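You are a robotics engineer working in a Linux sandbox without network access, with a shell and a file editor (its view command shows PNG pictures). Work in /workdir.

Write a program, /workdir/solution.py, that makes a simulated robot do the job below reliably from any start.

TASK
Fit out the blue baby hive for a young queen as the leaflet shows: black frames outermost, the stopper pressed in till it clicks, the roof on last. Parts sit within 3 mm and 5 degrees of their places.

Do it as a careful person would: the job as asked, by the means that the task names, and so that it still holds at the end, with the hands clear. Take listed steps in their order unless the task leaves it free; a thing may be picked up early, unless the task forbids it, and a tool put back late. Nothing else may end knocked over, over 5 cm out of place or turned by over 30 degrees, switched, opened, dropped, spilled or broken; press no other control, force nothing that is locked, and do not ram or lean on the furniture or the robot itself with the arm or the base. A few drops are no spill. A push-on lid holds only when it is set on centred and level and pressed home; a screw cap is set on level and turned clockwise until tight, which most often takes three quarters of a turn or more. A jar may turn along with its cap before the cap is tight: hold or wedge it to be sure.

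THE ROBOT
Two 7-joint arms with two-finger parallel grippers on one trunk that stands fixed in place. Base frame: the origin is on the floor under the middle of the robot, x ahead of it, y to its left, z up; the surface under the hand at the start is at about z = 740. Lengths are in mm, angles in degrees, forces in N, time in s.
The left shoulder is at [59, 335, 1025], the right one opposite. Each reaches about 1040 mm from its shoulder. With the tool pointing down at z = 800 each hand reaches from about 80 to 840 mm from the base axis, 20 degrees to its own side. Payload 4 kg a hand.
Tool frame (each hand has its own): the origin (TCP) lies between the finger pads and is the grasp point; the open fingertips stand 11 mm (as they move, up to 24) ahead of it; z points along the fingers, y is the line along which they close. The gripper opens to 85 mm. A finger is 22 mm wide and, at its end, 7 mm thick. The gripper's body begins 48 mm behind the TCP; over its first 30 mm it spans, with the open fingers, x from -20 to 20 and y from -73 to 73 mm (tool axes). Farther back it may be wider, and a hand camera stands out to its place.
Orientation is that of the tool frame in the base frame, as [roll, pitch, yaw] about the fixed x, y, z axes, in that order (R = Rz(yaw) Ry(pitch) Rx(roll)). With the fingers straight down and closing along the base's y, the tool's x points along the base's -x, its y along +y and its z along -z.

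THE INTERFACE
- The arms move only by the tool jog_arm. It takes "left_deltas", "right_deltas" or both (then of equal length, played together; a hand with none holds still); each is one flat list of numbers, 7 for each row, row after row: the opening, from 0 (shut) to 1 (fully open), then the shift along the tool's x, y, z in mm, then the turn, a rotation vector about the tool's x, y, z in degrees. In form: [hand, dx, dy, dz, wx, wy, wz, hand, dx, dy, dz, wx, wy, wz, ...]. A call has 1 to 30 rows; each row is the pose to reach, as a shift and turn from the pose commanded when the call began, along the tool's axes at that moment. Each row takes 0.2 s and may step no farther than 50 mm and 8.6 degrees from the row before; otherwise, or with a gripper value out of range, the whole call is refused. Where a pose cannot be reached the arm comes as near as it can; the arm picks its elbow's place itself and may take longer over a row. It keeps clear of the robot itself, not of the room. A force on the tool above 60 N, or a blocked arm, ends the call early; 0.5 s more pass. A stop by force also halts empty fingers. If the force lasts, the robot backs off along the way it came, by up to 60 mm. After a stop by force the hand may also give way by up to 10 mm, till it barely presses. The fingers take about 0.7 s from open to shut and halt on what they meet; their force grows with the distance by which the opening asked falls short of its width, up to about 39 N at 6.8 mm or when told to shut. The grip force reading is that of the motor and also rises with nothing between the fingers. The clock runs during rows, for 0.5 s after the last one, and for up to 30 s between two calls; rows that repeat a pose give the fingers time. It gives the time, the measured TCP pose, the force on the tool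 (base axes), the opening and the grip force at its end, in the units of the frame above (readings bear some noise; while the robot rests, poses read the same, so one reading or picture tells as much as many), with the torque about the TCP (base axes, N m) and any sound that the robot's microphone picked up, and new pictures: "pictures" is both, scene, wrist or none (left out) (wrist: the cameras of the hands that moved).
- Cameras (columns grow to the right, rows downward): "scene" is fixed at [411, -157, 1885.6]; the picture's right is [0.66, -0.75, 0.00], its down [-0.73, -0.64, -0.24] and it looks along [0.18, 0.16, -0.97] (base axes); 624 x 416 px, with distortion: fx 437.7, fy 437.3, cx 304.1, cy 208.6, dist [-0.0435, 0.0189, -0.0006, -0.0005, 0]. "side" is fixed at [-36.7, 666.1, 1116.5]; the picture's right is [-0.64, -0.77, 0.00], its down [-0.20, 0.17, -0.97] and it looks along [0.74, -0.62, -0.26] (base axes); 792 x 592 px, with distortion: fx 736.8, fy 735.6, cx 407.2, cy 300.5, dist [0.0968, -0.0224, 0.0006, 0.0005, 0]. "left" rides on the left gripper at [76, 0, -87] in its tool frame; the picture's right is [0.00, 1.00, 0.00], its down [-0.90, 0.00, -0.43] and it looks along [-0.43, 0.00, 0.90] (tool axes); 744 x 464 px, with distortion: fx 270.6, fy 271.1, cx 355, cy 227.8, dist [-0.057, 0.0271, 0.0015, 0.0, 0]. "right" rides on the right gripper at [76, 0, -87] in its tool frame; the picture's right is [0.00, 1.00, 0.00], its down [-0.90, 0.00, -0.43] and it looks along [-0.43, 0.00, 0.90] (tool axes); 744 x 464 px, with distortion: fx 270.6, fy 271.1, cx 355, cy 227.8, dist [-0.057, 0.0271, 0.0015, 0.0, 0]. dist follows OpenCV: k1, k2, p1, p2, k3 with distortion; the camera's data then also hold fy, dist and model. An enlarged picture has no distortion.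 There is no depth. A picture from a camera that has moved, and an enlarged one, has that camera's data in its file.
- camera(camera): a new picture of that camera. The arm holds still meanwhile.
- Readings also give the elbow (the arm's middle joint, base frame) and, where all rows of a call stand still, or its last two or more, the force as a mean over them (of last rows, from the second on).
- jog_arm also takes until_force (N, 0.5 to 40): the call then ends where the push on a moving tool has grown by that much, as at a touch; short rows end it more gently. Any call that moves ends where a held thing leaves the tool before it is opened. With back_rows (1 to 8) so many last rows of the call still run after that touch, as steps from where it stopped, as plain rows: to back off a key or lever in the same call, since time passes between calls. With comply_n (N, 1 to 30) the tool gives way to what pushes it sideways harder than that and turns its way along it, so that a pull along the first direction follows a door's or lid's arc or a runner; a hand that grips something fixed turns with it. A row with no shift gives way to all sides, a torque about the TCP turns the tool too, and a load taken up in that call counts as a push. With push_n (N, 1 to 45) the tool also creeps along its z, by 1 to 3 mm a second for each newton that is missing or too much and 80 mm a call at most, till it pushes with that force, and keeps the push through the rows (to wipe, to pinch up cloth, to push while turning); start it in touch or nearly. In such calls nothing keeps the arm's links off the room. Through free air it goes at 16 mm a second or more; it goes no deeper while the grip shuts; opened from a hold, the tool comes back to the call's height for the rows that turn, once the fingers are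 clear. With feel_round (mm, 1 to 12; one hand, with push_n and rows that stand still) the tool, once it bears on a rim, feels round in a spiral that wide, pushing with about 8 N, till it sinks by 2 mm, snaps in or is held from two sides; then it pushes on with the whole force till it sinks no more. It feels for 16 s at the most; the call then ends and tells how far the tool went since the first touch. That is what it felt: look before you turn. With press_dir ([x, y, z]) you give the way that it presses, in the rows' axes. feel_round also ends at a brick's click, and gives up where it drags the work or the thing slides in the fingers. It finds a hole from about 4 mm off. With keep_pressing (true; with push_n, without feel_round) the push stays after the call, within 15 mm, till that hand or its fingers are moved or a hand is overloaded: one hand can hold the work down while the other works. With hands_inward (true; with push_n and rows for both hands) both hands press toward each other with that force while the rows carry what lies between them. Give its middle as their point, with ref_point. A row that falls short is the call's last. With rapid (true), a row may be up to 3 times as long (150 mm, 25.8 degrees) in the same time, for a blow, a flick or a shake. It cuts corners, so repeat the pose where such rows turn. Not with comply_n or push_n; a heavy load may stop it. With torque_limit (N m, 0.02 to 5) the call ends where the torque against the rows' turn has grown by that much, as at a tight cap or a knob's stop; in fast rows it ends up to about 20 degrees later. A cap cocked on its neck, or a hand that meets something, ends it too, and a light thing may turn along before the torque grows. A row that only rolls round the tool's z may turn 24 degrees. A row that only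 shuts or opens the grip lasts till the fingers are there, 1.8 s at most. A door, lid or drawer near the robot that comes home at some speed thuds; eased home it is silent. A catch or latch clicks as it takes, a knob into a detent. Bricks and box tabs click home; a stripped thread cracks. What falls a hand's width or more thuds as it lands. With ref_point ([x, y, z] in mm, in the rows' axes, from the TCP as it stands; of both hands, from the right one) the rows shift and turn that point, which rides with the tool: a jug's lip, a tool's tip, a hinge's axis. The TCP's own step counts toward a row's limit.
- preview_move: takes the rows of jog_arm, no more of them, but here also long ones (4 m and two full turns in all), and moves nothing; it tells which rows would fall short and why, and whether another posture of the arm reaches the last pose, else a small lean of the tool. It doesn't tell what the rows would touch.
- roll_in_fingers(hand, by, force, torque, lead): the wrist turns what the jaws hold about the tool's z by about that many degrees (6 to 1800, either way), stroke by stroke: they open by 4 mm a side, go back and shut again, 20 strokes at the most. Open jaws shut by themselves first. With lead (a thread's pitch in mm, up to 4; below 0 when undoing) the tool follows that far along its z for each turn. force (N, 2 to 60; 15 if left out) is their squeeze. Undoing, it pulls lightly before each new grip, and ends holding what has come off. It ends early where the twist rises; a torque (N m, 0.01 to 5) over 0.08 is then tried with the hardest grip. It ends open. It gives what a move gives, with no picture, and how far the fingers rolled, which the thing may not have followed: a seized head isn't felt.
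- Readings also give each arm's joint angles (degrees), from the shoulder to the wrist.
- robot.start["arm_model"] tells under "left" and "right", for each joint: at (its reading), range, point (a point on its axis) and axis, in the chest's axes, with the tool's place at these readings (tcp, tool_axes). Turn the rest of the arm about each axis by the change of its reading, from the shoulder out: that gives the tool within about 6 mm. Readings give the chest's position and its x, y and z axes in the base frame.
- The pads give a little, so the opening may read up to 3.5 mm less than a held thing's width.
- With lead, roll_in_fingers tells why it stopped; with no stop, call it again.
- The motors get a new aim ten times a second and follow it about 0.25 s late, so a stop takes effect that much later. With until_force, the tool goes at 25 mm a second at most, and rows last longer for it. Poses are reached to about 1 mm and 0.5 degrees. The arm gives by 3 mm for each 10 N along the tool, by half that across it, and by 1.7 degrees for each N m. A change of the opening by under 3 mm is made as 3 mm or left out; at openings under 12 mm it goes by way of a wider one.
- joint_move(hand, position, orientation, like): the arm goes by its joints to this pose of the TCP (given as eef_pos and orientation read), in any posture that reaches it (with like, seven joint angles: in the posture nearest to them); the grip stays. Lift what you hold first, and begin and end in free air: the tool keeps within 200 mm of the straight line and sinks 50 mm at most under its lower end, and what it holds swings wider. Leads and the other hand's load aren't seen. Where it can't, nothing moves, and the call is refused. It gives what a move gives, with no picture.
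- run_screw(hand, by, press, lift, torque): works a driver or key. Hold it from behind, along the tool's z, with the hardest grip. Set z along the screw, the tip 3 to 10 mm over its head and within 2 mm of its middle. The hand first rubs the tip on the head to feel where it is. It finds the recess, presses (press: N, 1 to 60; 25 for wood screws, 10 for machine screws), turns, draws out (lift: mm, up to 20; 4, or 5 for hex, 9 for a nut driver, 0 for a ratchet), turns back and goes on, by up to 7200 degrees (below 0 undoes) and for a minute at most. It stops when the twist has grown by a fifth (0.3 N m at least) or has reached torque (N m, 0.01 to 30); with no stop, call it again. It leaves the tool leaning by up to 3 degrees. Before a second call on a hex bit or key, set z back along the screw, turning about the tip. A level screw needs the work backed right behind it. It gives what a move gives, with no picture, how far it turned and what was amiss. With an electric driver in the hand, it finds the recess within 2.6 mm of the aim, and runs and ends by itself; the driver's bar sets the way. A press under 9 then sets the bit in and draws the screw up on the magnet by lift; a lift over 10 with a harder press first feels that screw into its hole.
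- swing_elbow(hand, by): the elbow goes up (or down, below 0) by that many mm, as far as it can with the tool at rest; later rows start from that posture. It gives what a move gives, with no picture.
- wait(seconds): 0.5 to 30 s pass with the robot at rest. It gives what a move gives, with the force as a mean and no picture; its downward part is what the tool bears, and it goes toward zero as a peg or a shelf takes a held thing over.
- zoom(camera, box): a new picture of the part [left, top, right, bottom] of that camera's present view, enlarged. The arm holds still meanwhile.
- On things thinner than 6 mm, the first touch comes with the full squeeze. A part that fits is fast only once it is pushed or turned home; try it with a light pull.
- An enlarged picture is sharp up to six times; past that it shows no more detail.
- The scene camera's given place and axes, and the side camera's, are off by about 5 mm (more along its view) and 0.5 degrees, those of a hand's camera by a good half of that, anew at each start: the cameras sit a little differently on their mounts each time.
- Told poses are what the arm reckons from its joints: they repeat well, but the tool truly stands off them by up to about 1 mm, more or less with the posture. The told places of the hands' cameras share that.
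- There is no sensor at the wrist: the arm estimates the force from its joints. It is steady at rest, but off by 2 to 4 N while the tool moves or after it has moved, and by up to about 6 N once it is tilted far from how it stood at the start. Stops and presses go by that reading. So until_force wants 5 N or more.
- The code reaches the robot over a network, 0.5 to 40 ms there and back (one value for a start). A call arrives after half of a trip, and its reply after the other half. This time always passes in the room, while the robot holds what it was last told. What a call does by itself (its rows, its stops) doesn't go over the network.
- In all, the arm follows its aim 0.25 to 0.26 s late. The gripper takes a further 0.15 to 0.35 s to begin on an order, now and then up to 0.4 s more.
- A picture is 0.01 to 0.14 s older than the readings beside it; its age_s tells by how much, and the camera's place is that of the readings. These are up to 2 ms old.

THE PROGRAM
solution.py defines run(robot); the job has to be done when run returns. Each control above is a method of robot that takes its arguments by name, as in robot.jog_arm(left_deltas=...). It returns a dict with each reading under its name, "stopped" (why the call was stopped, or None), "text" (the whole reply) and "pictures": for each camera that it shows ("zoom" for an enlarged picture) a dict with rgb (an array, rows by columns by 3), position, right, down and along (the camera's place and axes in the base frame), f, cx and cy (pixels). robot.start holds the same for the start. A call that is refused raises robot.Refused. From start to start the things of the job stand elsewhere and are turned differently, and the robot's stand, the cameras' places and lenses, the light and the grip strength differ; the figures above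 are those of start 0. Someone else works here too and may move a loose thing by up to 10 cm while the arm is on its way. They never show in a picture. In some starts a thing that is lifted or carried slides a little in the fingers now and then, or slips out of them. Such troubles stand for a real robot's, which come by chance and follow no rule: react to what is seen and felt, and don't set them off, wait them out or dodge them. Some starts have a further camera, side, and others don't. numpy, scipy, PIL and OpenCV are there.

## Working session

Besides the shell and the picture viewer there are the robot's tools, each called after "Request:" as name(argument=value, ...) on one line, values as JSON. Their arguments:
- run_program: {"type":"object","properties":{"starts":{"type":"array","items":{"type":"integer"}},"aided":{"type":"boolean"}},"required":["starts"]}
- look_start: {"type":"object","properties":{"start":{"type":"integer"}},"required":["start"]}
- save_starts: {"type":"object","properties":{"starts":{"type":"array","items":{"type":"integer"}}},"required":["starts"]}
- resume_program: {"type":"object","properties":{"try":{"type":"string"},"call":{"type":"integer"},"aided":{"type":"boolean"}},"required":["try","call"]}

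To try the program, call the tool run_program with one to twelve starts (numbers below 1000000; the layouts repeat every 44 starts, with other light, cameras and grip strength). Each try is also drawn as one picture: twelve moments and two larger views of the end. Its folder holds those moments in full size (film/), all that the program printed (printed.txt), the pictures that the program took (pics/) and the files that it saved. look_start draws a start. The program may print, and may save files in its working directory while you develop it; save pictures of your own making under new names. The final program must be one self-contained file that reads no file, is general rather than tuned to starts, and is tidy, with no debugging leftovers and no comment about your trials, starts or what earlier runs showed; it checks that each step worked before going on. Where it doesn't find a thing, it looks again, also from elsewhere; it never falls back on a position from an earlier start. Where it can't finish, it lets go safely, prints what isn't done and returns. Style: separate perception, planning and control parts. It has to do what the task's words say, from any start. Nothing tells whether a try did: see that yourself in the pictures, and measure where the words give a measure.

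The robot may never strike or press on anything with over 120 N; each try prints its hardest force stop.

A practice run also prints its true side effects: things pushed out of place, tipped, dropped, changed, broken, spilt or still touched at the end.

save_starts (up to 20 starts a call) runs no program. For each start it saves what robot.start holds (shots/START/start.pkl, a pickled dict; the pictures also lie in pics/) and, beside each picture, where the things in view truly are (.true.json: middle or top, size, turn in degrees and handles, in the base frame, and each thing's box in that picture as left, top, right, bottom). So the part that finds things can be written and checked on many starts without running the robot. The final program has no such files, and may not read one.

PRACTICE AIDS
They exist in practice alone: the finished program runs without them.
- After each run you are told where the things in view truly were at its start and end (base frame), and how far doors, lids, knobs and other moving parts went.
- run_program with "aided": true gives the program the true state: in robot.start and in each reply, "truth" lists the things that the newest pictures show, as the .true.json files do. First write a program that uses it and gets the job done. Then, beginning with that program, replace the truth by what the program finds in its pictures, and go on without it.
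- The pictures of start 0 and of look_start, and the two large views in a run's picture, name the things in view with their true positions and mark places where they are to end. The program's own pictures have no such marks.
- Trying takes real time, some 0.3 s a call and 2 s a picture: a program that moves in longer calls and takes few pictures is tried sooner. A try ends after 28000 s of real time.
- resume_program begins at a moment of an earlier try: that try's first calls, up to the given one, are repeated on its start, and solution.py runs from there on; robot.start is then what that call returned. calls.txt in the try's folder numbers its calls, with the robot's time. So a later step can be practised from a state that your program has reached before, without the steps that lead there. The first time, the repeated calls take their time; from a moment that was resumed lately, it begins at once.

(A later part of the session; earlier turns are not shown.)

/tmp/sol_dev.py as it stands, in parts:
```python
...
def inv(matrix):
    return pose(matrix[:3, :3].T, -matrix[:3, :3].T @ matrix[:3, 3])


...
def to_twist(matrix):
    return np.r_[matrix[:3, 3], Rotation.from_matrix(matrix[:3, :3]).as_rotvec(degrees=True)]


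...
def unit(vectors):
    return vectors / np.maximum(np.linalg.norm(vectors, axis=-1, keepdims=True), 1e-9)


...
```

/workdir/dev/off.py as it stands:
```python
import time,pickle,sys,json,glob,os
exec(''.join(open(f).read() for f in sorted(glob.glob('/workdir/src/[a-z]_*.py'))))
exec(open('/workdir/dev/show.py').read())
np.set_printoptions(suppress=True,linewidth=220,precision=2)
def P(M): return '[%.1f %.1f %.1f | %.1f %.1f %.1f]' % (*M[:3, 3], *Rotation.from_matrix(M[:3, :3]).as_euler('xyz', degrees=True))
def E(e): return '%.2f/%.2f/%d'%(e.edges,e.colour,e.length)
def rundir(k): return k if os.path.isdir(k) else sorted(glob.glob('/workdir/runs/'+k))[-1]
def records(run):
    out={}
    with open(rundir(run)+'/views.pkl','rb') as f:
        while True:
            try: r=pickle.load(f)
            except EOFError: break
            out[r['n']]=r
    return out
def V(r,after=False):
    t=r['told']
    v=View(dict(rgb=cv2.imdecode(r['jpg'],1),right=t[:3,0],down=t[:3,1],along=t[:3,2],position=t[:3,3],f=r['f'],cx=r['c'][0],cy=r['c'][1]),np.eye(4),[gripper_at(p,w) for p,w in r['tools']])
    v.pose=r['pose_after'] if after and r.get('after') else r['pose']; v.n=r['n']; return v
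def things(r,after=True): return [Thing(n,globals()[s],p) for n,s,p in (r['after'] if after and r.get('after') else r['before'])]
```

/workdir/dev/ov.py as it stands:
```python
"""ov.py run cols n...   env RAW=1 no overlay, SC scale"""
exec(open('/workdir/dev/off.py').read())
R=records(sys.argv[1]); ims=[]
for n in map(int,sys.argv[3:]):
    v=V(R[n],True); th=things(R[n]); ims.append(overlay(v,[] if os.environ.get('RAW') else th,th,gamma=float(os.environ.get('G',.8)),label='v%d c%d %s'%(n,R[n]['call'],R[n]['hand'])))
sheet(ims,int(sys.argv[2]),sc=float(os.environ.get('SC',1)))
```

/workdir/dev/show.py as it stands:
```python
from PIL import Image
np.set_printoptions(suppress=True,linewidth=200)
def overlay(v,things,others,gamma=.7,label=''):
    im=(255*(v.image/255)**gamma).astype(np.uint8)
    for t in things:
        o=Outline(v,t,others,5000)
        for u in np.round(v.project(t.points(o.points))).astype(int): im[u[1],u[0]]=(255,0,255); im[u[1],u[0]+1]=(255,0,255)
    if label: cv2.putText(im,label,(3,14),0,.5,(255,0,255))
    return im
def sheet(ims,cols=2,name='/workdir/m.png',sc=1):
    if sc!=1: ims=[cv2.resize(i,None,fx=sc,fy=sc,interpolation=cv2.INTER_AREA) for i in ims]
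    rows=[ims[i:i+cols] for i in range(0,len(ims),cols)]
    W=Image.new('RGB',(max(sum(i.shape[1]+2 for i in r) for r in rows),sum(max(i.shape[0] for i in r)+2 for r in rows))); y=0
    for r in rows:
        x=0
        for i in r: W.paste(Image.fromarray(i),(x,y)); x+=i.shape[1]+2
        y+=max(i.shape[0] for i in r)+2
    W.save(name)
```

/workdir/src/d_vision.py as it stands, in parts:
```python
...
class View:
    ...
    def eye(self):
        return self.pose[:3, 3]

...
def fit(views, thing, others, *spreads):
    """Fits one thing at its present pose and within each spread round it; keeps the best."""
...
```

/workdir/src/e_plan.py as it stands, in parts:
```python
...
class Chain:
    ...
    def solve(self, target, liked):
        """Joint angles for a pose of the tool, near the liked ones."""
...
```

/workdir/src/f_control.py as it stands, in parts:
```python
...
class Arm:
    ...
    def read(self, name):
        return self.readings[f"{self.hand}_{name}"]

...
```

```bash
cd /workdir && sed -n '/====== fondant/,$p' runs/011_start3/log.txt | grep  '^   \.' | cut -c1-150 | grep -A3 'w 3[45]\.' | head -30; sed -n '/c207 v84 inspect/,$p' runs/011_start3/log.txt | grep -v '^   \.' | cut -c1-330|head -16; sed -n 143,146p runs/011_start1/calls.txt
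```

```text
   .c179 jog_a l t290 [566.7, 171.6, 896.3] w 34.8 0.1 F [1.4, -1.4, -2.0] q [-12, 41, -58, 121, 103, 53, -115]   
   .c180 jog_a l t293 [566.9, 172.7, 834.0] w 34.8 0.1 F [1.5, -1.1, 0.8] q [-9, 50, -54, 124, 116, 57, -126] {'until_force': 6.0}  
   .c181 jog_a l t295 [566.9, 172.8, 834.2] w 20.4 4.7 F [1.5, -1.0, 1.0] q [-9, 50, -54, 124, 116, 57, -126]   
   .c182 jog_a l t296 [566.9, 172.3, 859.6] w 20.4 4.7 F [1.5, -1.9, -1.9] q [-10, 47, -56, 123, 111, 55, -121]   
   .c183 jog_a l t302 [701.5, -126.2, 965.1] w 20.4 4.9 F [2.0, -0.9, -1.5] q [23, 60, -56, 58, 85, 64, -72]   
--
   .c214 jog_a l t334 [636.6, 173.1, 896.5] w 35.2 0.0 F [2.2, -2.9, -0.5] q [-12, 45, -55, 110, 101, 49, -103]   
   .c215 jog_a l t337 [637.3, 173.5, 834.8] w 35.2 0.1 F [1.5, -2.5, 0.8] q [-10, 52, -51, 112, 112, 51, -114] {'until_force': 6.0}  
   .c216 jog_a l t339 [637.4, 173.4, 834.8] w 20.4 3.4 F [1.4, -2.3, 0.8] q [-10, 52, -51, 112, 112, 51, -114]   
   .c217 jog_a l t340 [636.8, 173.6, 859.6] w 20.4 4.0 F [1.4, -2.9, -1.8] q [-11, 49, -52, 111, 108, 50, -110]   
   .c218 jog_a l t346 [659.5, -120.7, 966.3] w 20.4 4.4 F [3.6, -0.6, -1.0] q [23, 56, -55, 67, 84, 65, -80]   
c207 v84 inspect fondant block True drop 43.0 [-1.43 -1.15 -0.09 -1.72  1.07  2.73]
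c207 v84 ====== fondant block
c210 v85 confirm fondant block True [643.7 174.2 750.0 | 0.0 0.6 -88.8] 0.99/1.00/168
c213 v86 confirm fondant block True [643.6 174.3 749.5 | -0.2 0.4 -88.8] 0.91/0.99/220
c223 v90 track [('hive', ['0.65/0.96/2748', '0.70/0.94/2104', '0.87/0.95/3320', '0.86/0.95/2804']), ('feeder', ['0.56/0.73/120', '0.48/0.69/120', '0.54/1.00/167', '0.61/1.00/167']), ('fondant block', ['0.88/1.00/138', '0.87/1.00/138', '0.94/1.00/288', '0.95/1.00/288'])] slack [-0.67 -0.4  -1.6  -0.02  0.03 -0.01] 
c223 v90   sense fondant block [ -0.77   0.39 127.17   0.17   0.42   0.39] hive [701.3 -27.1 740.4 | -0.0 0.0 -98.4] hold [-2.3 -6.6 85.9 | 179.4 -39.9 90.2]
c228 v94 track [('hive', ['0.74/0.92/2960', '0.58/0.84/1500', '0.84/0.97/2636', '0.83/0.97/2568']), ('feeder', ['0.45/0.61/157', '0.48/0.63/157', '0.44/1.00/40', '0.38/1.00/40']), ('fondant block', ['0.96/0.97/110', '0.98/0.98/110', '0.80/0.82/132', '0.81/0.83/132'])] slack [-0.77 -1.01 -1.01  0.04 -0.02  0.02] 
c228 v94   sense fondant block [ 0.32 -0.04 71.98 -0.1  -1.01  0.1 ] hive [701.7 -26.0 740.8 | -0.0 0.1 -98.4] hold [-1.1 -6.9 85.6 | -179.5 -40.0 89.5]
c233 v98 track [('hive', ['0.74/0.94/2908', '0.58/0.90/1520', '0.86/0.97/2604', '0.83/0.97/2532']), ('feeder', ['0.44/0.54/205', '0.40/0.53/205', '0.46/1.00/42', '0.46/1.00/42']), ('fondant block', ['0.86/0.98/138', '0.89/1.00/138', '0.79/0.85/132', '0.80/0.84/132'])] slack [-0.42 -0.73 -1.11  0.06 -0.08  0.08] 
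c233 v98   sense fondant block [-0.79  0.23 72.5   0.06  1.35  0.05] hive [701.5 -26.0 740.8 | -0.1 0.2 -98.4] hold [-2.4 -6.8 85.8 | 178.6 -39.8 90.8]
c238 v102 track [('hive', ['0.70/0.93/2976', '0.57/0.91/1528', '0.72/0.96/2632', '0.62/0.96/2556']), ('feeder', ['0.45/0.52/170', '0.36/0.51/170', '0.25/1.00/45', '0.20/1.00/45']), ('fondant block', ['0.95/1.00/110', '0.95/1.00/110', '0.81/0.83/138', '0.78/0.83/138'])] slack [-0.98 -1.44 -0.55  0.03 -0.04  0.02] LOST
Traceback (most recent call last):
  File "solution.py", line 1598, in dev_run
    try: main(Spy(robot))
         ~~~~^^^^^^^^^^^^
  File "solution.py", line 1554, in run
143 260.2 s jog_arm
144 263.4 s jog_arm
145 265.5 s jog_arm
146 266.1 s jog_arm
```

```bash
cd /workdir && SC=0.62 python3 dev/ov.py '011_start3' 3 28 29 30 33 34 41 42 43 44 65 66 67
```

```text
(no output)
```

View /workdir/m.png

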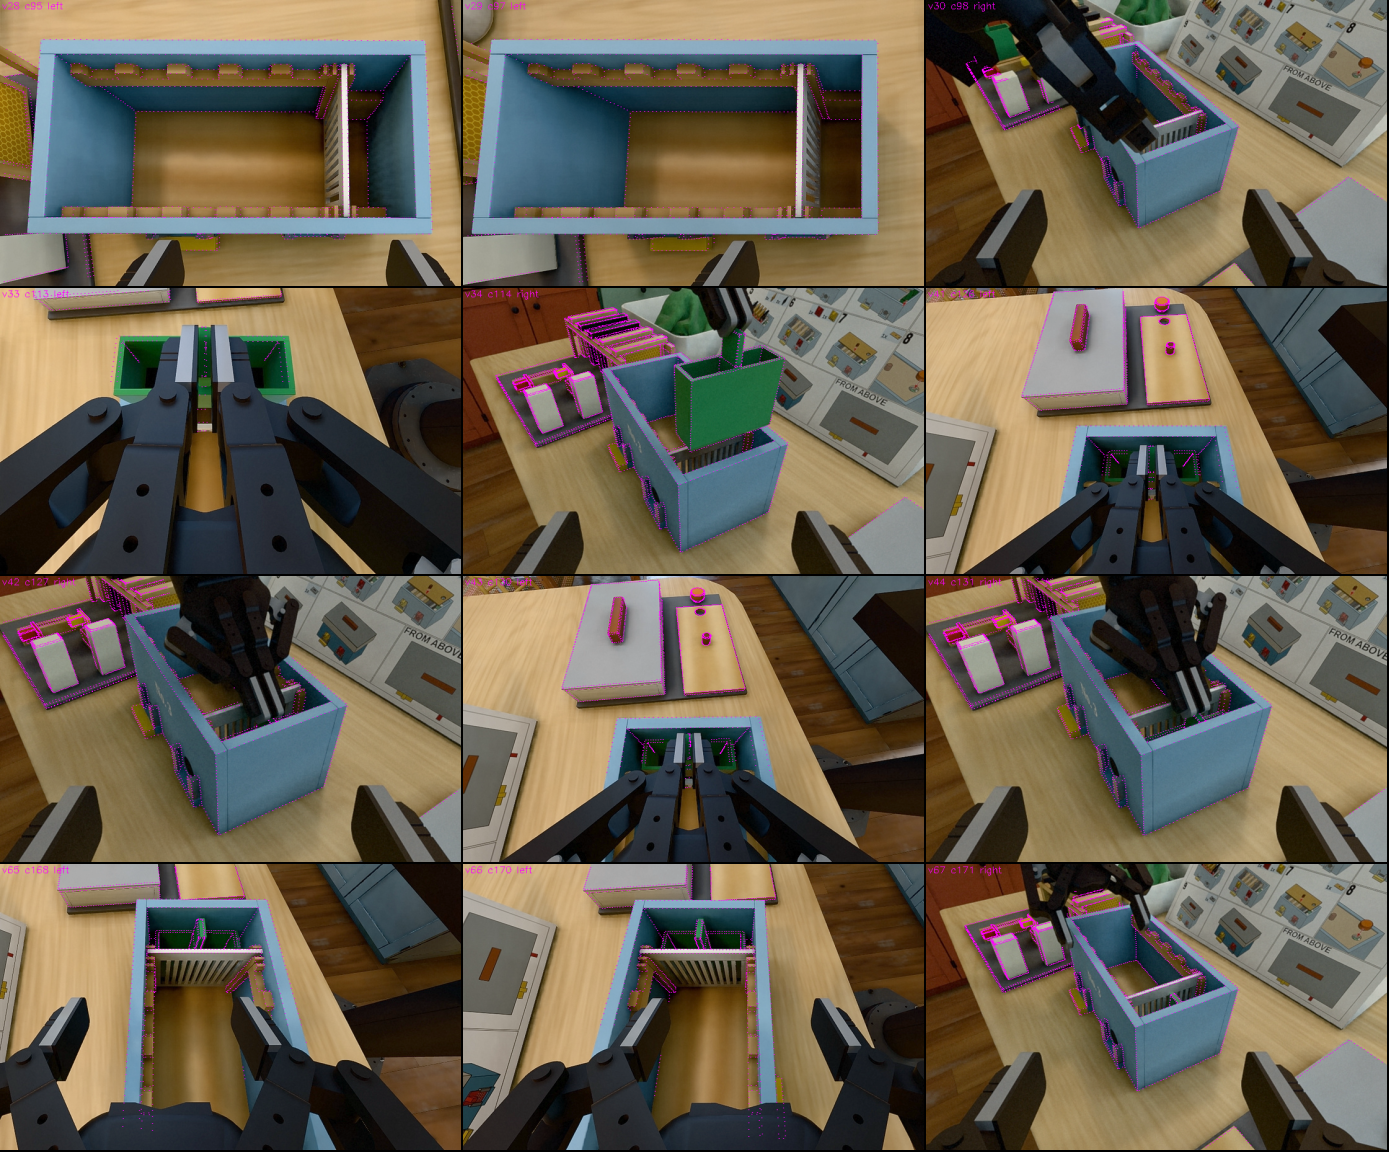

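```bash
cd /workdir && cat > solution.py <<'E'
import numpy as np
def run(robot):
    def go(o,n=3,**k):
        r=robot.jog_arm(left_deltas=[o/85.3,0,0,0,0,0,0]*n,**k); return r
    def show(tag,r,t): print(tag,round(r['t']-t,2),r['left_gripper_width'],r['left_gripper_force'],end=' | '); return r['t']
    t=robot.start['t']
    for first,n in ((24,3),(24,3),(24,1),(24,6),(27,3),(27,3),(35,3),(35,3),(35,3),(35,3),(35,3),(35,3)):
        t=show('open',go(35),t); t=show(first,go(first),t); r=go(19.3,n); t=show('shut',r,t); t=show('wait',robot.wait(seconds=1),t); print()
        if r['left_gripper_force']>8: print(r['text']); break
E
```

```text
(no output)
```

Request:
resume_program(try="011_start1", call=144, aided=true)

```text
start 1: the program ran to its end; ended at 333 s after 48 calls; force stops 0; side effects: hive fondant1 is still touched; picture: runs/012_start1/film.png
truly, at the start (base frame, mm): baby hive middle [679.0, -5.0, 797.0], turned -96.0 degrees; queen excluder middle [584.0, 338.0, 796.0], turned -89.0 degrees; feeder middle [582.0, 407.0, 796.0], turned -89.0 degrees; fondant block middle [627.0, 186.0, 784.0], turned -89.0 degrees; entrance slide middle [619.0, 267.0, 774.0], turned -89.0 degrees; fondant block middle [557.0, 184.0, 784.0], turned -89.0 degrees; vent slide middle [549.0, 266.0, 774.0], turned -89.0 degrees; foundation frame middle [741.0, 348.0, 800.0], turned -89.0 degrees; comb frame middle [740.0, 398.0, 800.0], turned -89.0 degrees; comb frame middle [744.0, 248.0, 800.0], turned -89.0 degrees; comb frame middle [745.0, 198.0, 800.0], turned -89.0 degrees; foundation frame middle [743.0, 298.0, 800.0], turned -89.0 degrees; inner cover middle [608.0, -340.0, 759.0], turned -93.0 degrees; hive roof middle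 [765.0, -374.0, 777.0], turned -93.0 degrees; feed hole stopper middle [599.0, -490.0, 757.0], turned -93.0 degrees; comb board middle [665.0, 297.0, 787.0], turned -89.0 degrees
truly, at the end (base frame, mm): baby hive middle [672.0, -14.0, 797.0], turned -96.0 degrees; queen excluder middle [675.0, -89.0, 798.0], turned -96.0 degrees; feeder middle [674.0, -114.0, 798.0], turned -96.0 degrees; fondant block middle [627.0, 186.0, 784.0], turned -89.0 degrees; entrance slide middle [618.0, 267.0, 774.0], turned -89.0 degrees; fondant block middle [557.0, 183.0, 784.0], turned -88.0 degrees; vent slide middle [548.0, 266.0, 774.0], turned -89.0 degrees; foundation frame middle [741.0, 348.0, 800.0], turned -89.0 degrees; comb frame middle [740.0, 398.0, 800.0], turned -89.0 degrees; comb frame middle [744.0, 248.0, 800.0], turned -89.0 degrees; comb frame middle [745.0, 198.0, 800.0], turned -89.0 degrees; foundation frame middle [743.0, 298.0, 800.0], turned -89.0 degrees; inner cover middle [608.0, -340.0, 759.0], turned -93.0 degrees; hive roof middle [765.0, -374.0, 777.0], turned -93.0 degrees; feed hole stopper middle [599.0, -490.0, 757.0], turned -93.0 degrees; comb board middle [665.0, 297.0, 787.0], turned -89.0 degrees
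open 1.1 34.8 0.1 | 24 1.5 23.5 0.0 | shut 2.2 19.5 1.7 | wait 1.5 19.5 1.4 | 
open 1.5 34.5 0.0 | 24 1.4 23.5 0.0 | shut 1.3 20.0 0.9 | wait 1.5 20.0 0.4 | 
open 1.7 34.8 0.0 | 24 1.5 23.5 0.1 | shut 0.9 19.5 1.7 | wait 1.6 19.5 2.1 | 
open 1.5 34.5 0.0 | 24 1.3 23.5 0.1 | shut 2.1 20.0 1.0 | wait 1.5 20.0 0.4 | 
open 1.5 34.8 0.1 | 27 1.6 26.8 0.1 | shut 1.5 19.5 2.1 | wait 1.5 19.5 1.2 | 
open 1.5 34.5 0.1 | 27 1.5 27.5 0.1 | shut 1.3 20.0 1.0 | wait 1.5 20.0 1.0 | 
open 1.6 34.8 0.0 | 35 1.1 34.8 0.0 | shut 1.5 19.5 2.0 | wait 1.5 19.5 2.1 | 
open 1.5 34.5 0.0 | 35 1.2 34.5 0.0 | shut 1.5 20.0 0.8 | wait 1.5 20.0 1.1 | 
open 1.5 34.8 0.0 | 35 1.1 34.8 0.0 | shut 1.5 19.5 1.9 | wait 1.5 19.5 2.8 | 
open 1.6 34.5 0.0 | 35 1.1 34.5 0.1 | shut 1.5 20.0 0.6 | wait 1.5 20.0 0.6 | 
open 1.5 34.8 0.0 | 35 1.1 34.8 0.0 | shut 1.5 19.5 2.6 | wait 1.6 19.5 2.1 | 
open 1.5 34.5 0.1 | 35 1.1 34.5 0.0 | shut 1.5 20.0 1.4 | wait 1.5 20.0 1.2 |
```

```bash
cd /workdir && sed -n '180,181p;215,216p' runs/011_start3/calls.txt; cat > solution.py <<'E'
import numpy as np
def run(robot):
    T=[robot.start['t']]
    def go(o,n=3,y=0):
        return robot.jog_arm(left_deltas=[o/85.3,0,y,0,0,0,0]*n)
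    def show(tag,r): print(tag,round(r['t']-T[0],1),r['left_gripper_width'],r['left_gripper_force'],end=' | '); T[0]=r['t']; return r
    for o,y in ((20.3,0),(20.3,0),(20,0),(20,2),(20,-4),(19.7,2),(19.7,2),(19.7,-4),(19.3,2),(19.3,0),(19.3,2),(19.3,-4),(19,2),(19,0),(19,0),(18.5,0),(18.5,0),(18.5,2)):
        go(35); T[0]=go(35,2,y)['t']; show((o,y),go(o)); show('wait',robot.wait(seconds=1)); print()
E
```

```text
180 292.9 s jog_arm
181 294.6 s jog_arm
215 337.4 s jog_arm
216 339.0 s jog_arm
```

Request:
resume_program(try="011_start1", call=144)

```text
start 1: the program ran to its end; ended at 363 s after 72 calls; force stops 0; side effects: hive fondant1 is still touched; picture: runs/013_start1/film.png
truly, at the start (base frame, mm): baby hive middle [679.0, -5.0, 797.0], turned -96.0 degrees; queen excluder middle [584.0, 338.0, 796.0], turned -89.0 degrees; feeder middle [582.0, 407.0, 796.0], turned -89.0 degrees; fondant block middle [627.0, 186.0, 784.0], turned -89.0 degrees; entrance slide middle [619.0, 267.0, 774.0], turned -89.0 degrees; fondant block middle [557.0, 184.0, 784.0], turned -89.0 degrees; vent slide middle [549.0, 266.0, 774.0], turned -89.0 degrees; foundation frame middle [741.0, 348.0, 800.0], turned -89.0 degrees; comb frame middle [740.0, 398.0, 800.0], turned -89.0 degrees; comb frame middle [744.0, 248.0, 800.0], turned -89.0 degrees; comb frame middle [745.0, 198.0, 800.0], turned -89.0 degrees; foundation frame middle [743.0, 298.0, 800.0], turned -89.0 degrees; inner cover middle [608.0, -340.0, 759.0], turned -93.0 degrees; hive roof middle [765.0, -374.0, 777.0], turned -93.0 degrees; feed hole stopper middle [599.0, -490.0, 757.0], turned -93.0 degrees; comb board middle [665.0, 297.0, 787.0], turned -89.0 degrees
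truly, at the end (base frame, mm): baby hive middle [672.0, -14.0, 797.0], turned -96.0 degrees; queen excluder middle [675.0, -89.0, 798.0], turned -96.0 degrees; feeder middle [674.0, -114.0, 798.0], turned -96.0 degrees; fondant block middle [627.0, 186.0, 784.0], turned -89.0 degrees; entrance slide middle [618.0, 267.0, 774.0], turned -89.0 degrees; fondant block middle [556.0, 182.0, 784.0], turned -88.0 degrees; vent slide middle [548.0, 266.0, 774.0], turned -89.0 degrees; foundation frame middle [741.0, 348.0, 800.0], turned -89.0 degrees; comb frame middle [740.0, 398.0, 800.0], turned -89.0 degrees; comb frame middle [744.0, 248.0, 800.0], turned -89.0 degrees; comb frame middle [745.0, 198.0, 800.0], turned -89.0 degrees; foundation frame middle [743.0, 298.0, 800.0], turned -89.0 degrees; inner cover middle [608.0, -340.0, 759.0], turned -93.0 degrees; hive roof middle [765.0, -374.0, 777.0], turned -93.0 degrees; feed hole stopper middle [599.0, -490.0, 757.0], turned -93.0 degrees; comb board middle [665.0, 297.0, 787.0], turned -89.0 degrees
(20.3, 0) 1.5 20.8 0.5 | wait 1.5 20.8 0.1 | 
(20.3, 0) 1.7 20.8 2.1 | wait 1.5 20.8 1.6 | 
(20, 0) 1.5 20.5 3.0 | wait 1.5 20.5 2.1 | 
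(20, 2) 2.1 25.5 1.8 | wait 1.5 20.0 0.2 | 
(20, -4) 1.5 20.5 0.4 | wait 1.5 20.5 0.3 | 
(19.7, 2) 1.5 19.5 1.2 | wait 1.6 19.5 1.4 | 
(19.7, 2) 1.7 20.0 0.7 | wait 1.5 20.0 0.8 | 
(19.7, -4) 1.5 20.0 0.2 | wait 1.5 20.0 0.6 | 
(19.3, 2) 1.5 19.5 1.0 | wait 1.5 19.5 1.7 | 
(19.3, 0) 1.5 19.5 1.2 | wait 1.5 19.5 0.8 | 
(19.3, 2) 1.5 20.0 0.5 | wait 1.5 20.0 0.8 | 
(19.3, -4) 1.5 19.5 1.9 | wait 1.5 19.5 1.6 | 
(19, 2) 1.5 19.5 2.3 | wait 1.5 19.5 2.5 | 
(19, 0) 1.6 19.5 0.9 | wait 1.5 19.5 1.4 | 
(19, 0) 1.5 19.5 2.6 | wait 1.5 19.5 2.1 | 
(18.5, 0) 1.5 19.5 2.3 | wait 1.5 19.5 2.7 | 
(18.5, 0) 1.8 19.5 3.2 | wait 1.5 19.5 3.4 | 
(18.5, 2) 1.5 19.5 3.6 | wait 1.5 19.5 3.2 |
```

```bash
cd /workdir && awk 'NR>140{printf "%.1f ", $2-p} {p=$2}' runs/010_start1/calls.txt; echo; cat > solution.py <<'E'
import numpy as np, time
def run(robot):
    def go(o,n=3,y=0):
        return robot.jog_arm(left_deltas=[o/85.3,0,y,0,0,0,0]*n)
    r=robot.preview_move(left_deltas=[.5,0,0,0,0,0,0]); fast='left_gripper_width' in r; print(fast)
    for y in (0,2):
        t=go(50,3,y)['t']; r=go(19.3,1,0.6)
        for i in range(26):
            print('%.2f:%s/%s'%(r['t']-t,r['left_gripper_width'],r['left_gripper_force']),end=' ')
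            time.sleep(0.05)
            r=robot.preview_move(left_deltas=[.5,0,0,0,0,0,0]) if fast else robot.zoom(camera='left',box=[255,150,455,330])
        print()
E
```

```text
1.5 1.5 1.5 1.4 0.0 1.3 1.5 0.0 1.2 1.5 1.5 1.3 0.0 1.4 1.3 0.0 1.1 1.6 1.5 1.3 0.0 1.3 1.6 0.0 1.1 1.5 1.5 1.3 0.1 1.3 1.5 0.0 1.2 1.5 1.5 1.3 0.0 1.4 1.5 0.0 1.1 2.6 1.5 1.3 0.1 1.3 1.3 0.0 1.1 1.6 1.5 1.3 0.0 1.3 1.5 0.1 
```

Request:
resume_program(try="011_start1", call=144)

```text
start 1: the program crashed; ended at 266 s after 4 calls; force stops 0; side effects: hive fondant1 is still touched; picture: runs/014_start1/film.png
truly, at the start (base frame, mm): baby hive middle [679.0, -5.0, 797.0], turned -96.0 degrees; queen excluder middle [584.0, 338.0, 796.0], turned -89.0 degrees; feeder middle [582.0, 407.0, 796.0], turned -89.0 degrees; fondant block middle [627.0, 186.0, 784.0], turned -89.0 degrees; entrance slide middle [619.0, 267.0, 774.0], turned -89.0 degrees; fondant block middle [557.0, 184.0, 784.0], turned -89.0 degrees; vent slide middle [549.0, 266.0, 774.0], turned -89.0 degrees; foundation frame middle [741.0, 348.0, 800.0], turned -89.0 degrees; comb frame middle [740.0, 398.0, 800.0], turned -89.0 degrees; comb frame middle [744.0, 248.0, 800.0], turned -89.0 degrees; comb frame middle [745.0, 198.0, 800.0], turned -89.0 degrees; foundation frame middle [743.0, 298.0, 800.0], turned -89.0 degrees; inner cover middle [608.0, -340.0, 759.0], turned -93.0 degrees; hive roof middle [765.0, -374.0, 777.0], turned -93.0 degrees; feed hole stopper middle [599.0, -490.0, 757.0], turned -93.0 degrees; comb board middle [665.0, 297.0, 787.0], turned -89.0 degrees
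truly, at the end (base frame, mm): baby hive middle [672.0, -14.0, 797.0], turned -96.0 degrees; queen excluder middle [675.0, -89.0, 798.0], turned -96.0 degrees; feeder middle [674.0, -114.0, 798.0], turned -96.0 degrees; fondant block middle [627.0, 186.0, 784.0], turned -89.0 degrees; entrance slide middle [619.0, 267.0, 774.0], turned -89.0 degrees; fondant block middle [557.0, 184.0, 784.0], turned -89.0 degrees; vent slide middle [549.0, 266.0, 774.0], turned -89.0 degrees; foundation frame middle [741.0, 348.0, 800.0], turned -89.0 degrees; comb frame middle [740.0, 398.0, 800.0], turned -89.0 degrees; comb frame middle [744.0, 248.0, 800.0], turned -89.0 degrees; comb frame middle [745.0, 198.0, 800.0], turned -89.0 degrees; foundation frame middle [743.0, 298.0, 800.0], turned -89.0 degrees; inner cover middle [608.0, -340.0, 759.0], turned -93.0 degrees; hive roof middle [765.0, -374.0, 777.0], turned -93.0 degrees; feed hole stopper middle [599.0, -490.0, 757.0], turned -93.0 degrees; comb board middle [665.0, 297.0, 787.0], turned -89.0 degrees
False
1.10:20.0/11.6 Traceback (most recent call last):
  File "<frozen runpy>", line 203, in _run_module_as_main
  File "<frozen runpy>", line 88, in _run_code
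  File "solution.py", line 9, in run
    print('%.2f:%s/%s'%(r['t']-t,r['left_gripper_width'],r['left_gripper_force']),end=' ')
                        ~^^^^^
KeyError: 't'
```

```bash
cd /workdir && SC=0.93 python3 dev/ov.py '011_start3' 2 70 74 78 80 99 101
```

```text
(no output)
```

View /workdir/m.png

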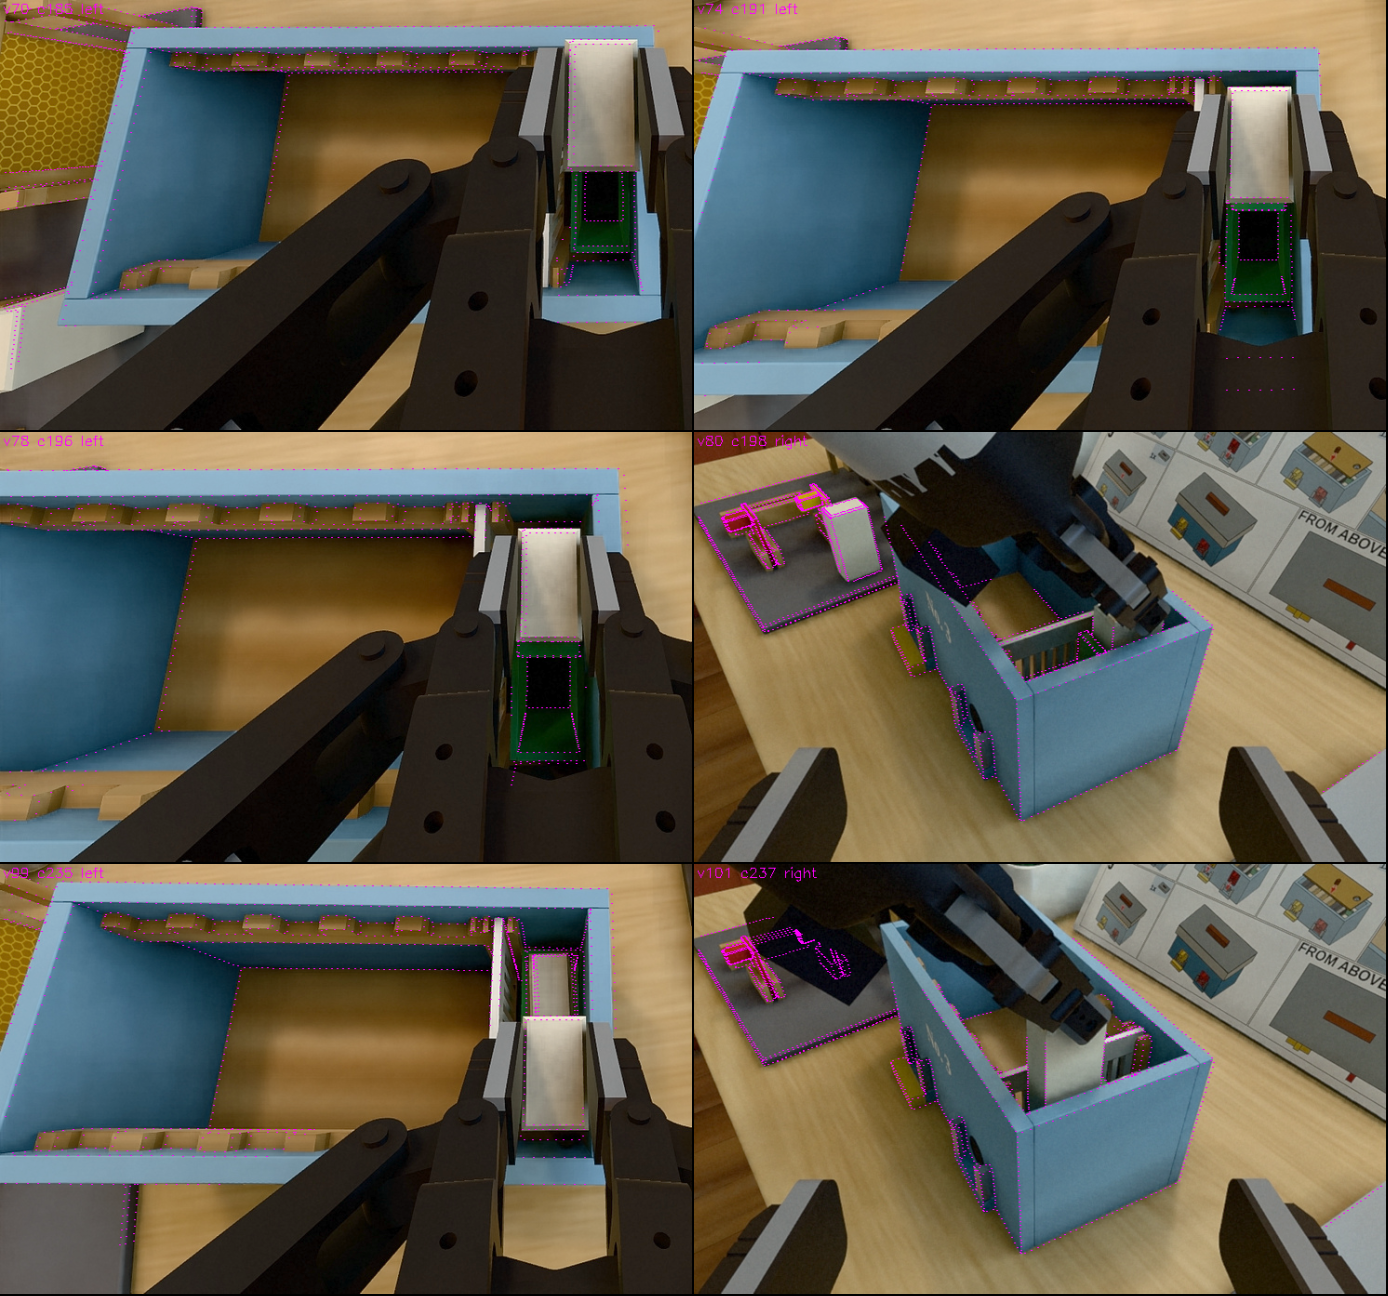

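```bash
cd /workdir && cat > dev/t6.py <<'E'
exec(open('/workdir/dev/off.py').read())
R=records('011_start3')
for n in (68,70,71,72,73,74,75,76,77,78,79,80,81,82,83,84,99,100,101,102):
    v=V(R[n]); th=things(R[n]); h=th[0]; p0=h.pose
    e=fit([v],h,th,(2,2,2,.5,.5,.5))
    print(n,R[n]['hand'],'joint',P(p0),'single',P(h.pose),E(e),round(v.focal),v.principal, to_twist(inv(R[n]['tools'][0][0])@R[n]['told']))
E
python3 dev/t6.py; python3 - <<'E'
from PIL import Image
import glob
fs=sorted(glob.glob('/workdir/runs/011_start3/film/*')); print(fs)
E
RAW=1 G=0.5 python3 dev/ov.py '011_start3' 2 101 88
```

```text
68 left joint [701.6 -25.0 740.7 | 0.0 -0.0 -98.3] single [701.6 -25.0 740.7 | 0.0 -0.0 -98.3] 0.00/1.00/0 828 [734.1  25.5] [ 76.42  -0.18 -87.18 -20.13 -19.99  88.31]
70 left joint [701.3 -26.9 740.6 | -0.1 0.1 -98.4] single [701.6 -25.3 740.6 | -0.0 -0.1 -98.4] 0.88/0.76/1996 516 [646.8   0.7] [ 76.36  -0.43 -87.21 -20.11 -19.96  88.35]
71 left joint [701.3 -26.9 740.6 | -0.1 0.1 -98.4] single [701.9 -25.2 740.8 | 0.1 0.0 -98.4] 0.82/0.57/1420 480 [371.9 105.4] [ 76.36  -0.43 -87.21 -20.12 -19.95  88.35]
72 right joint [701.3 -26.9 740.6 | -0.1 0.1 -98.4] single [702.3 -26.6 739.2 | -0.0 0.1 -98.4] 0.86/0.95/3896 552 [369.7 251.3] [ 75.61   1.32 -86.5  -20.13 -20.05  88.37]
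73 right joint [701.3 -26.9 740.6 | -0.1 0.1 -98.4] single [702.3 -26.5 739.1 | -0.1 0.1 -98.4] 0.85/0.97/3188 666 [200.7 398.8] [ 75.61   1.32 -86.5  -20.13 -20.05  88.37]
74 left joint [701.8 -25.2 740.4 | -0.1 0.2 -98.3] single [701.5 -25.3 740.7 | -0.2 0.0 -98.4] 0.87/0.85/2148 453 [608.3  56.8] [ 76.43  -0.23 -87.2  -20.14 -19.96  88.4 ]
75 left joint [701.8 -25.2 740.4 | -0.1 0.2 -98.3] single [701.8 -25.1 740.9 | -0.0 0.1 -98.3] 0.89/0.74/1108 483 [361.9 106.4] [ 76.36  -0.23 -87.12 -20.14 -19.96  88.4 ]
76 right joint [701.8 -25.2 740.4 | -0.1 0.2 -98.3] single [702.3 -26.5 739.2 | -0.0 0.1 -98.4] 0.84/0.97/3040 579 [367.4 236.7] [ 75.61   1.32 -86.5  -20.13 -20.05  88.37]
77 right joint [701.8 -25.2 740.4 | -0.1 0.2 -98.3] single [702.3 -26.6 739.2 | -0.0 0.1 -98.4] 0.83/0.96/2708 743 [202.3 296.1] [ 75.61   1.32 -86.5  -20.13 -20.05  88.37]
78 left joint [701.4 -26.9 740.7 | -0.0 0.3 -98.3] single [701.5 -25.2 741.3 | -0.0 -0.0 -98.4] 0.89/0.96/1844 440 [590.7  68.4] [ 76.29  -0.4  -87.71 -20.05 -19.91  88.33]
79 left joint [701.4 -26.9 740.7 | -0.0 0.3 -98.3] single [701.5 -25.1 741.3 | -0.0 0.0 -98.4] 0.87/0.88/1004 483 [369.2 106.3] [ 76.29  -0.4  -87.71 -20.05 -19.91  88.33]
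80 right joint [701.4 -26.9 740.7 | -0.0 0.3 -98.3] single [702.2 -26.6 739.5 | 0.0 0.2 -98.4] 0.77/0.88/2360 582 [368.5 237.9] [ 75.61   1.32 -86.5  -20.13 -20.05  88.37]
81 right joint [701.4 -26.9 740.7 | -0.0 0.3 -98.3] single [702.3 -26.7 739.2 | -0.0 0.1 -98.4] 0.76/0.89/2180 789 [208.9 241.6] [ 75.61   1.32 -86.5  -20.13 -20.05  88.37]
82 left joint [701.6 -25.3 740.9 | -0.1 -0.0 -98.4] single [701.8 -25.4 740.9 | -0.1 -0.1 -98.4] 0.90/0.87/3656 442 [531.4 240.5] [ 76.37  -0.26 -87.38 -20.07 -19.96  88.36]
83 left joint [701.6 -25.3 740.9 | -0.1 -0.0 -98.4] single [701.5 -25.2 740.9 | -0.1 0.0 -98.4] 0.88/0.92/3056 440 [589.7 234.6] [ 76.1   -0.38 -87.31 -20.16 -19.92  88.37]
84 right joint [701.6 -25.3 740.9 | -0.1 -0.0 -98.4] single [702.3 -26.5 739.3 | 0.1 0.1 -98.4] 0.85/0.95/2188 455 [355.2 223.7] [ 75.54   1.27 -86.39 -20.14 -20.04  88.37]
99 left joint [701.5 -26.0 740.8 | -0.1 0.2 -98.4] single [701.7 -25.4 740.8 | -0.0 -0.0 -98.4] 0.87/0.88/2996 446 [596.6 125.9] [ 76.54  -0.12 -87.49 -20.1  -20.    88.39]
100 left joint [701.5 -26.0 740.8 | -0.1 0.2 -98.4] single [701.4 -25.2 741.2 | -0.2 0.1 -98.4] 0.85/0.78/1500 482 [359.2 104.1] [ 76.54  -0.12 -87.49 -20.1  -20.    88.39]
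101 right joint [701.5 -26.0 740.8 | -0.1 0.2 -98.4] single [702.3 -26.5 739.3 | -0.0 0.1 -98.4] 0.86/0.97/2628 582 [368.5 237.9] [ 75.63   1.27 -86.42 -20.13 -20.06  88.37]
102 right joint [701.5 -26.0 740.8 | -0.1 0.2 -98.4] single [702.4 -26.3 739.4 | -0.0 0.2 -98.4] 0.84/0.97/2556 717 [309.8 262.3] [ 75.63   1.27 -86.42 -20.13 -20.06  88.37]
['/workdir/runs/011_start3/film/00_0s.png', '/workdir/runs/011_start3/film/01_28s.png', '/workdir/runs/011_start3/film/02_48s.png', '/workdir/runs/011_start3/film/03_80s.png', '/workdir/runs/011_start3/film/04_122s.png', '/workdir/runs/011_start3/film/05_147s.png', '/workdir/runs/011_start3/film/06_165s.png', '/workdir/runs/011_start3/film/07_197s.png', '/workdir/runs/011_start3/film/08_241s.png', '/workdir/runs/011_start3/film/09_284s.png', '/workdir/runs/011_start3/film/10_318s.png', '/workdir/runs/011_start3/film/11_357s.png']
```

View /workdir/m.png

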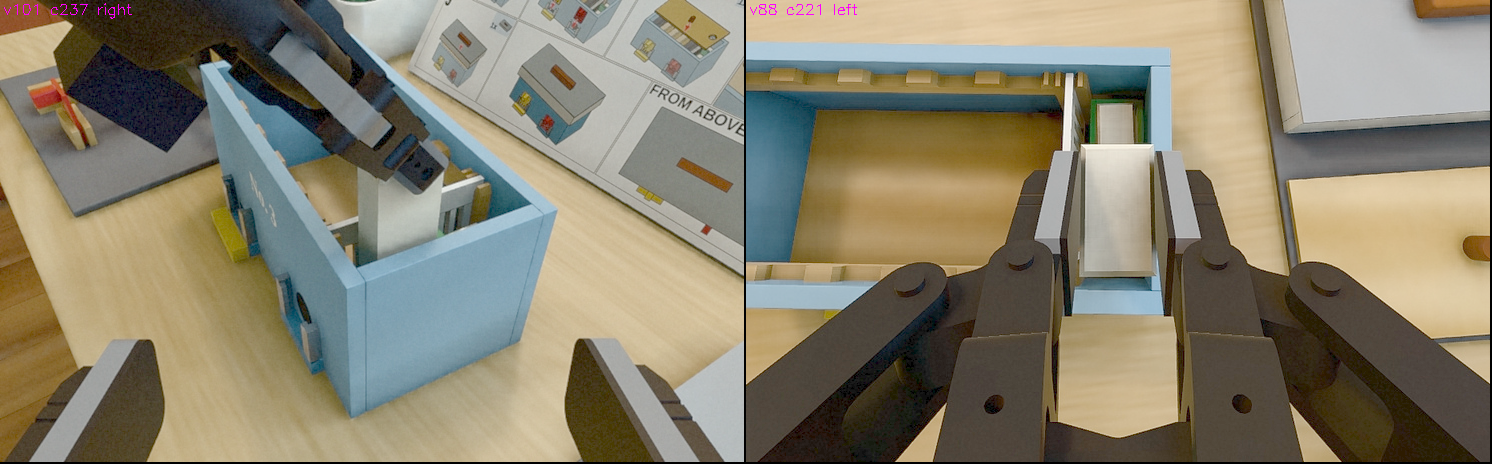

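```bash
cd /workdir && cat > dev/t7.py <<'E'
exec(open('/workdir/dev/off.py').read())
R=records('011_start3'); ims=[]
for n in (27,30,80,84,101,67):
    v=V(R[n],True); g=v.grippers[1]; v.grippers=[]
    ims.append(overlay(v,[g],[g],gamma=.5,label=str(n)))
sheet(ims,2,sc=.95)
E
python3 dev/t7.py
```

```text
(no output)
```

View /workdir/m.png

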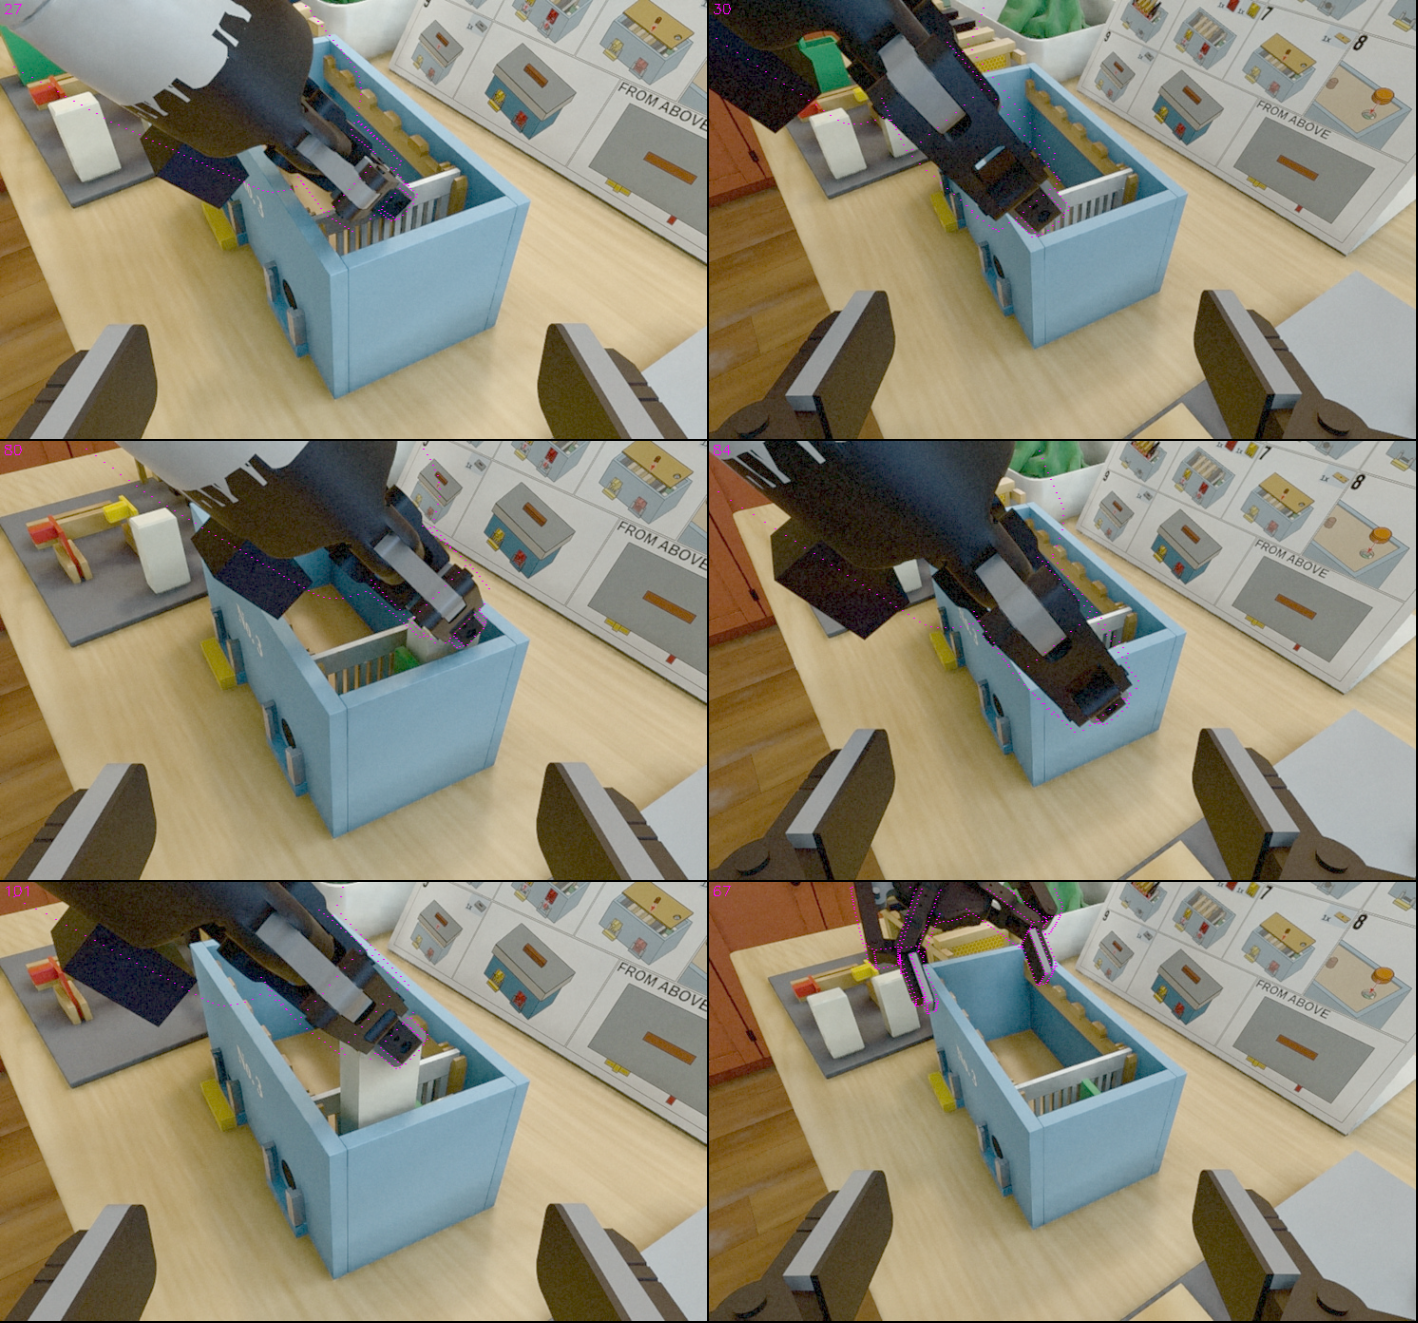

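View /workdir/runs/011_start3/film/11_357s.png

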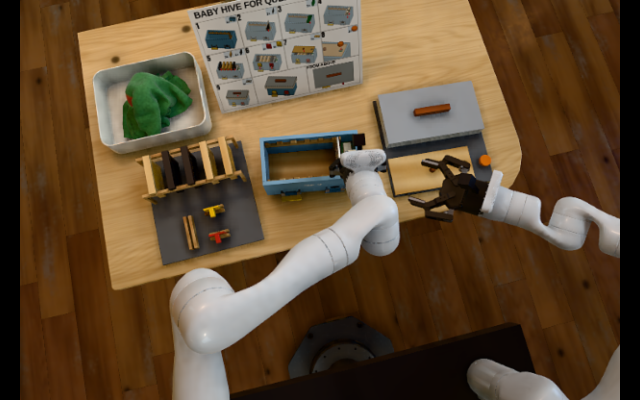

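```bash
cd /workdir && cat > dev/t8.py <<'E'
exec(open('/workdir/dev/off.py').read())
R=records('011_start3')
obs={27:((0,0),[(138,142),(156,180),(224,209),(249,172)]),80:((0,441),[(190,536),(218,583),(285,618),(311,585)]),101:((0,882),[(51,932),(65,978),(159,1026),(197,971)]),84:((709,441),[(770,537),(774,583),(864,639),(910,601)])}
for k in range(4):
    A=np.zeros((3,3));b=np.zeros(3);L=[]
    for n,(o,ps) in obs.items():
        v=V(R[n],True); T=inv(R[n]['tools'][1][0])@v.pose
        u=(np.array(ps[k])-o)/.95; d=T[:3,:3]@unit(np.r_[(u-v.principal)/v.focal,1]); M=np.eye(3)-np.outer(d,d); A+=M;b+=M@T[:3,3];L.append((M,T[:3,3]))
    x=np.linalg.solve(A,b); print(x,[round(float(np.linalg.norm(M@(x-e))),1) for M,e in L])
E
python3 dev/t8.py
```

```text
[ -52.29  -11.26 -121.14] [0.9, 0.4, 0.6, 0.1]
[ -51.88   23.28 -120.99] [0.8, 1.4, 0.6, 1.2]
[-47.36  30.31 -91.98] [1.0, 0.8, 0.7, 1.2]
[-29.22  23.03 -88.72] [1.3, 3.3, 2.2, 0.2]
```

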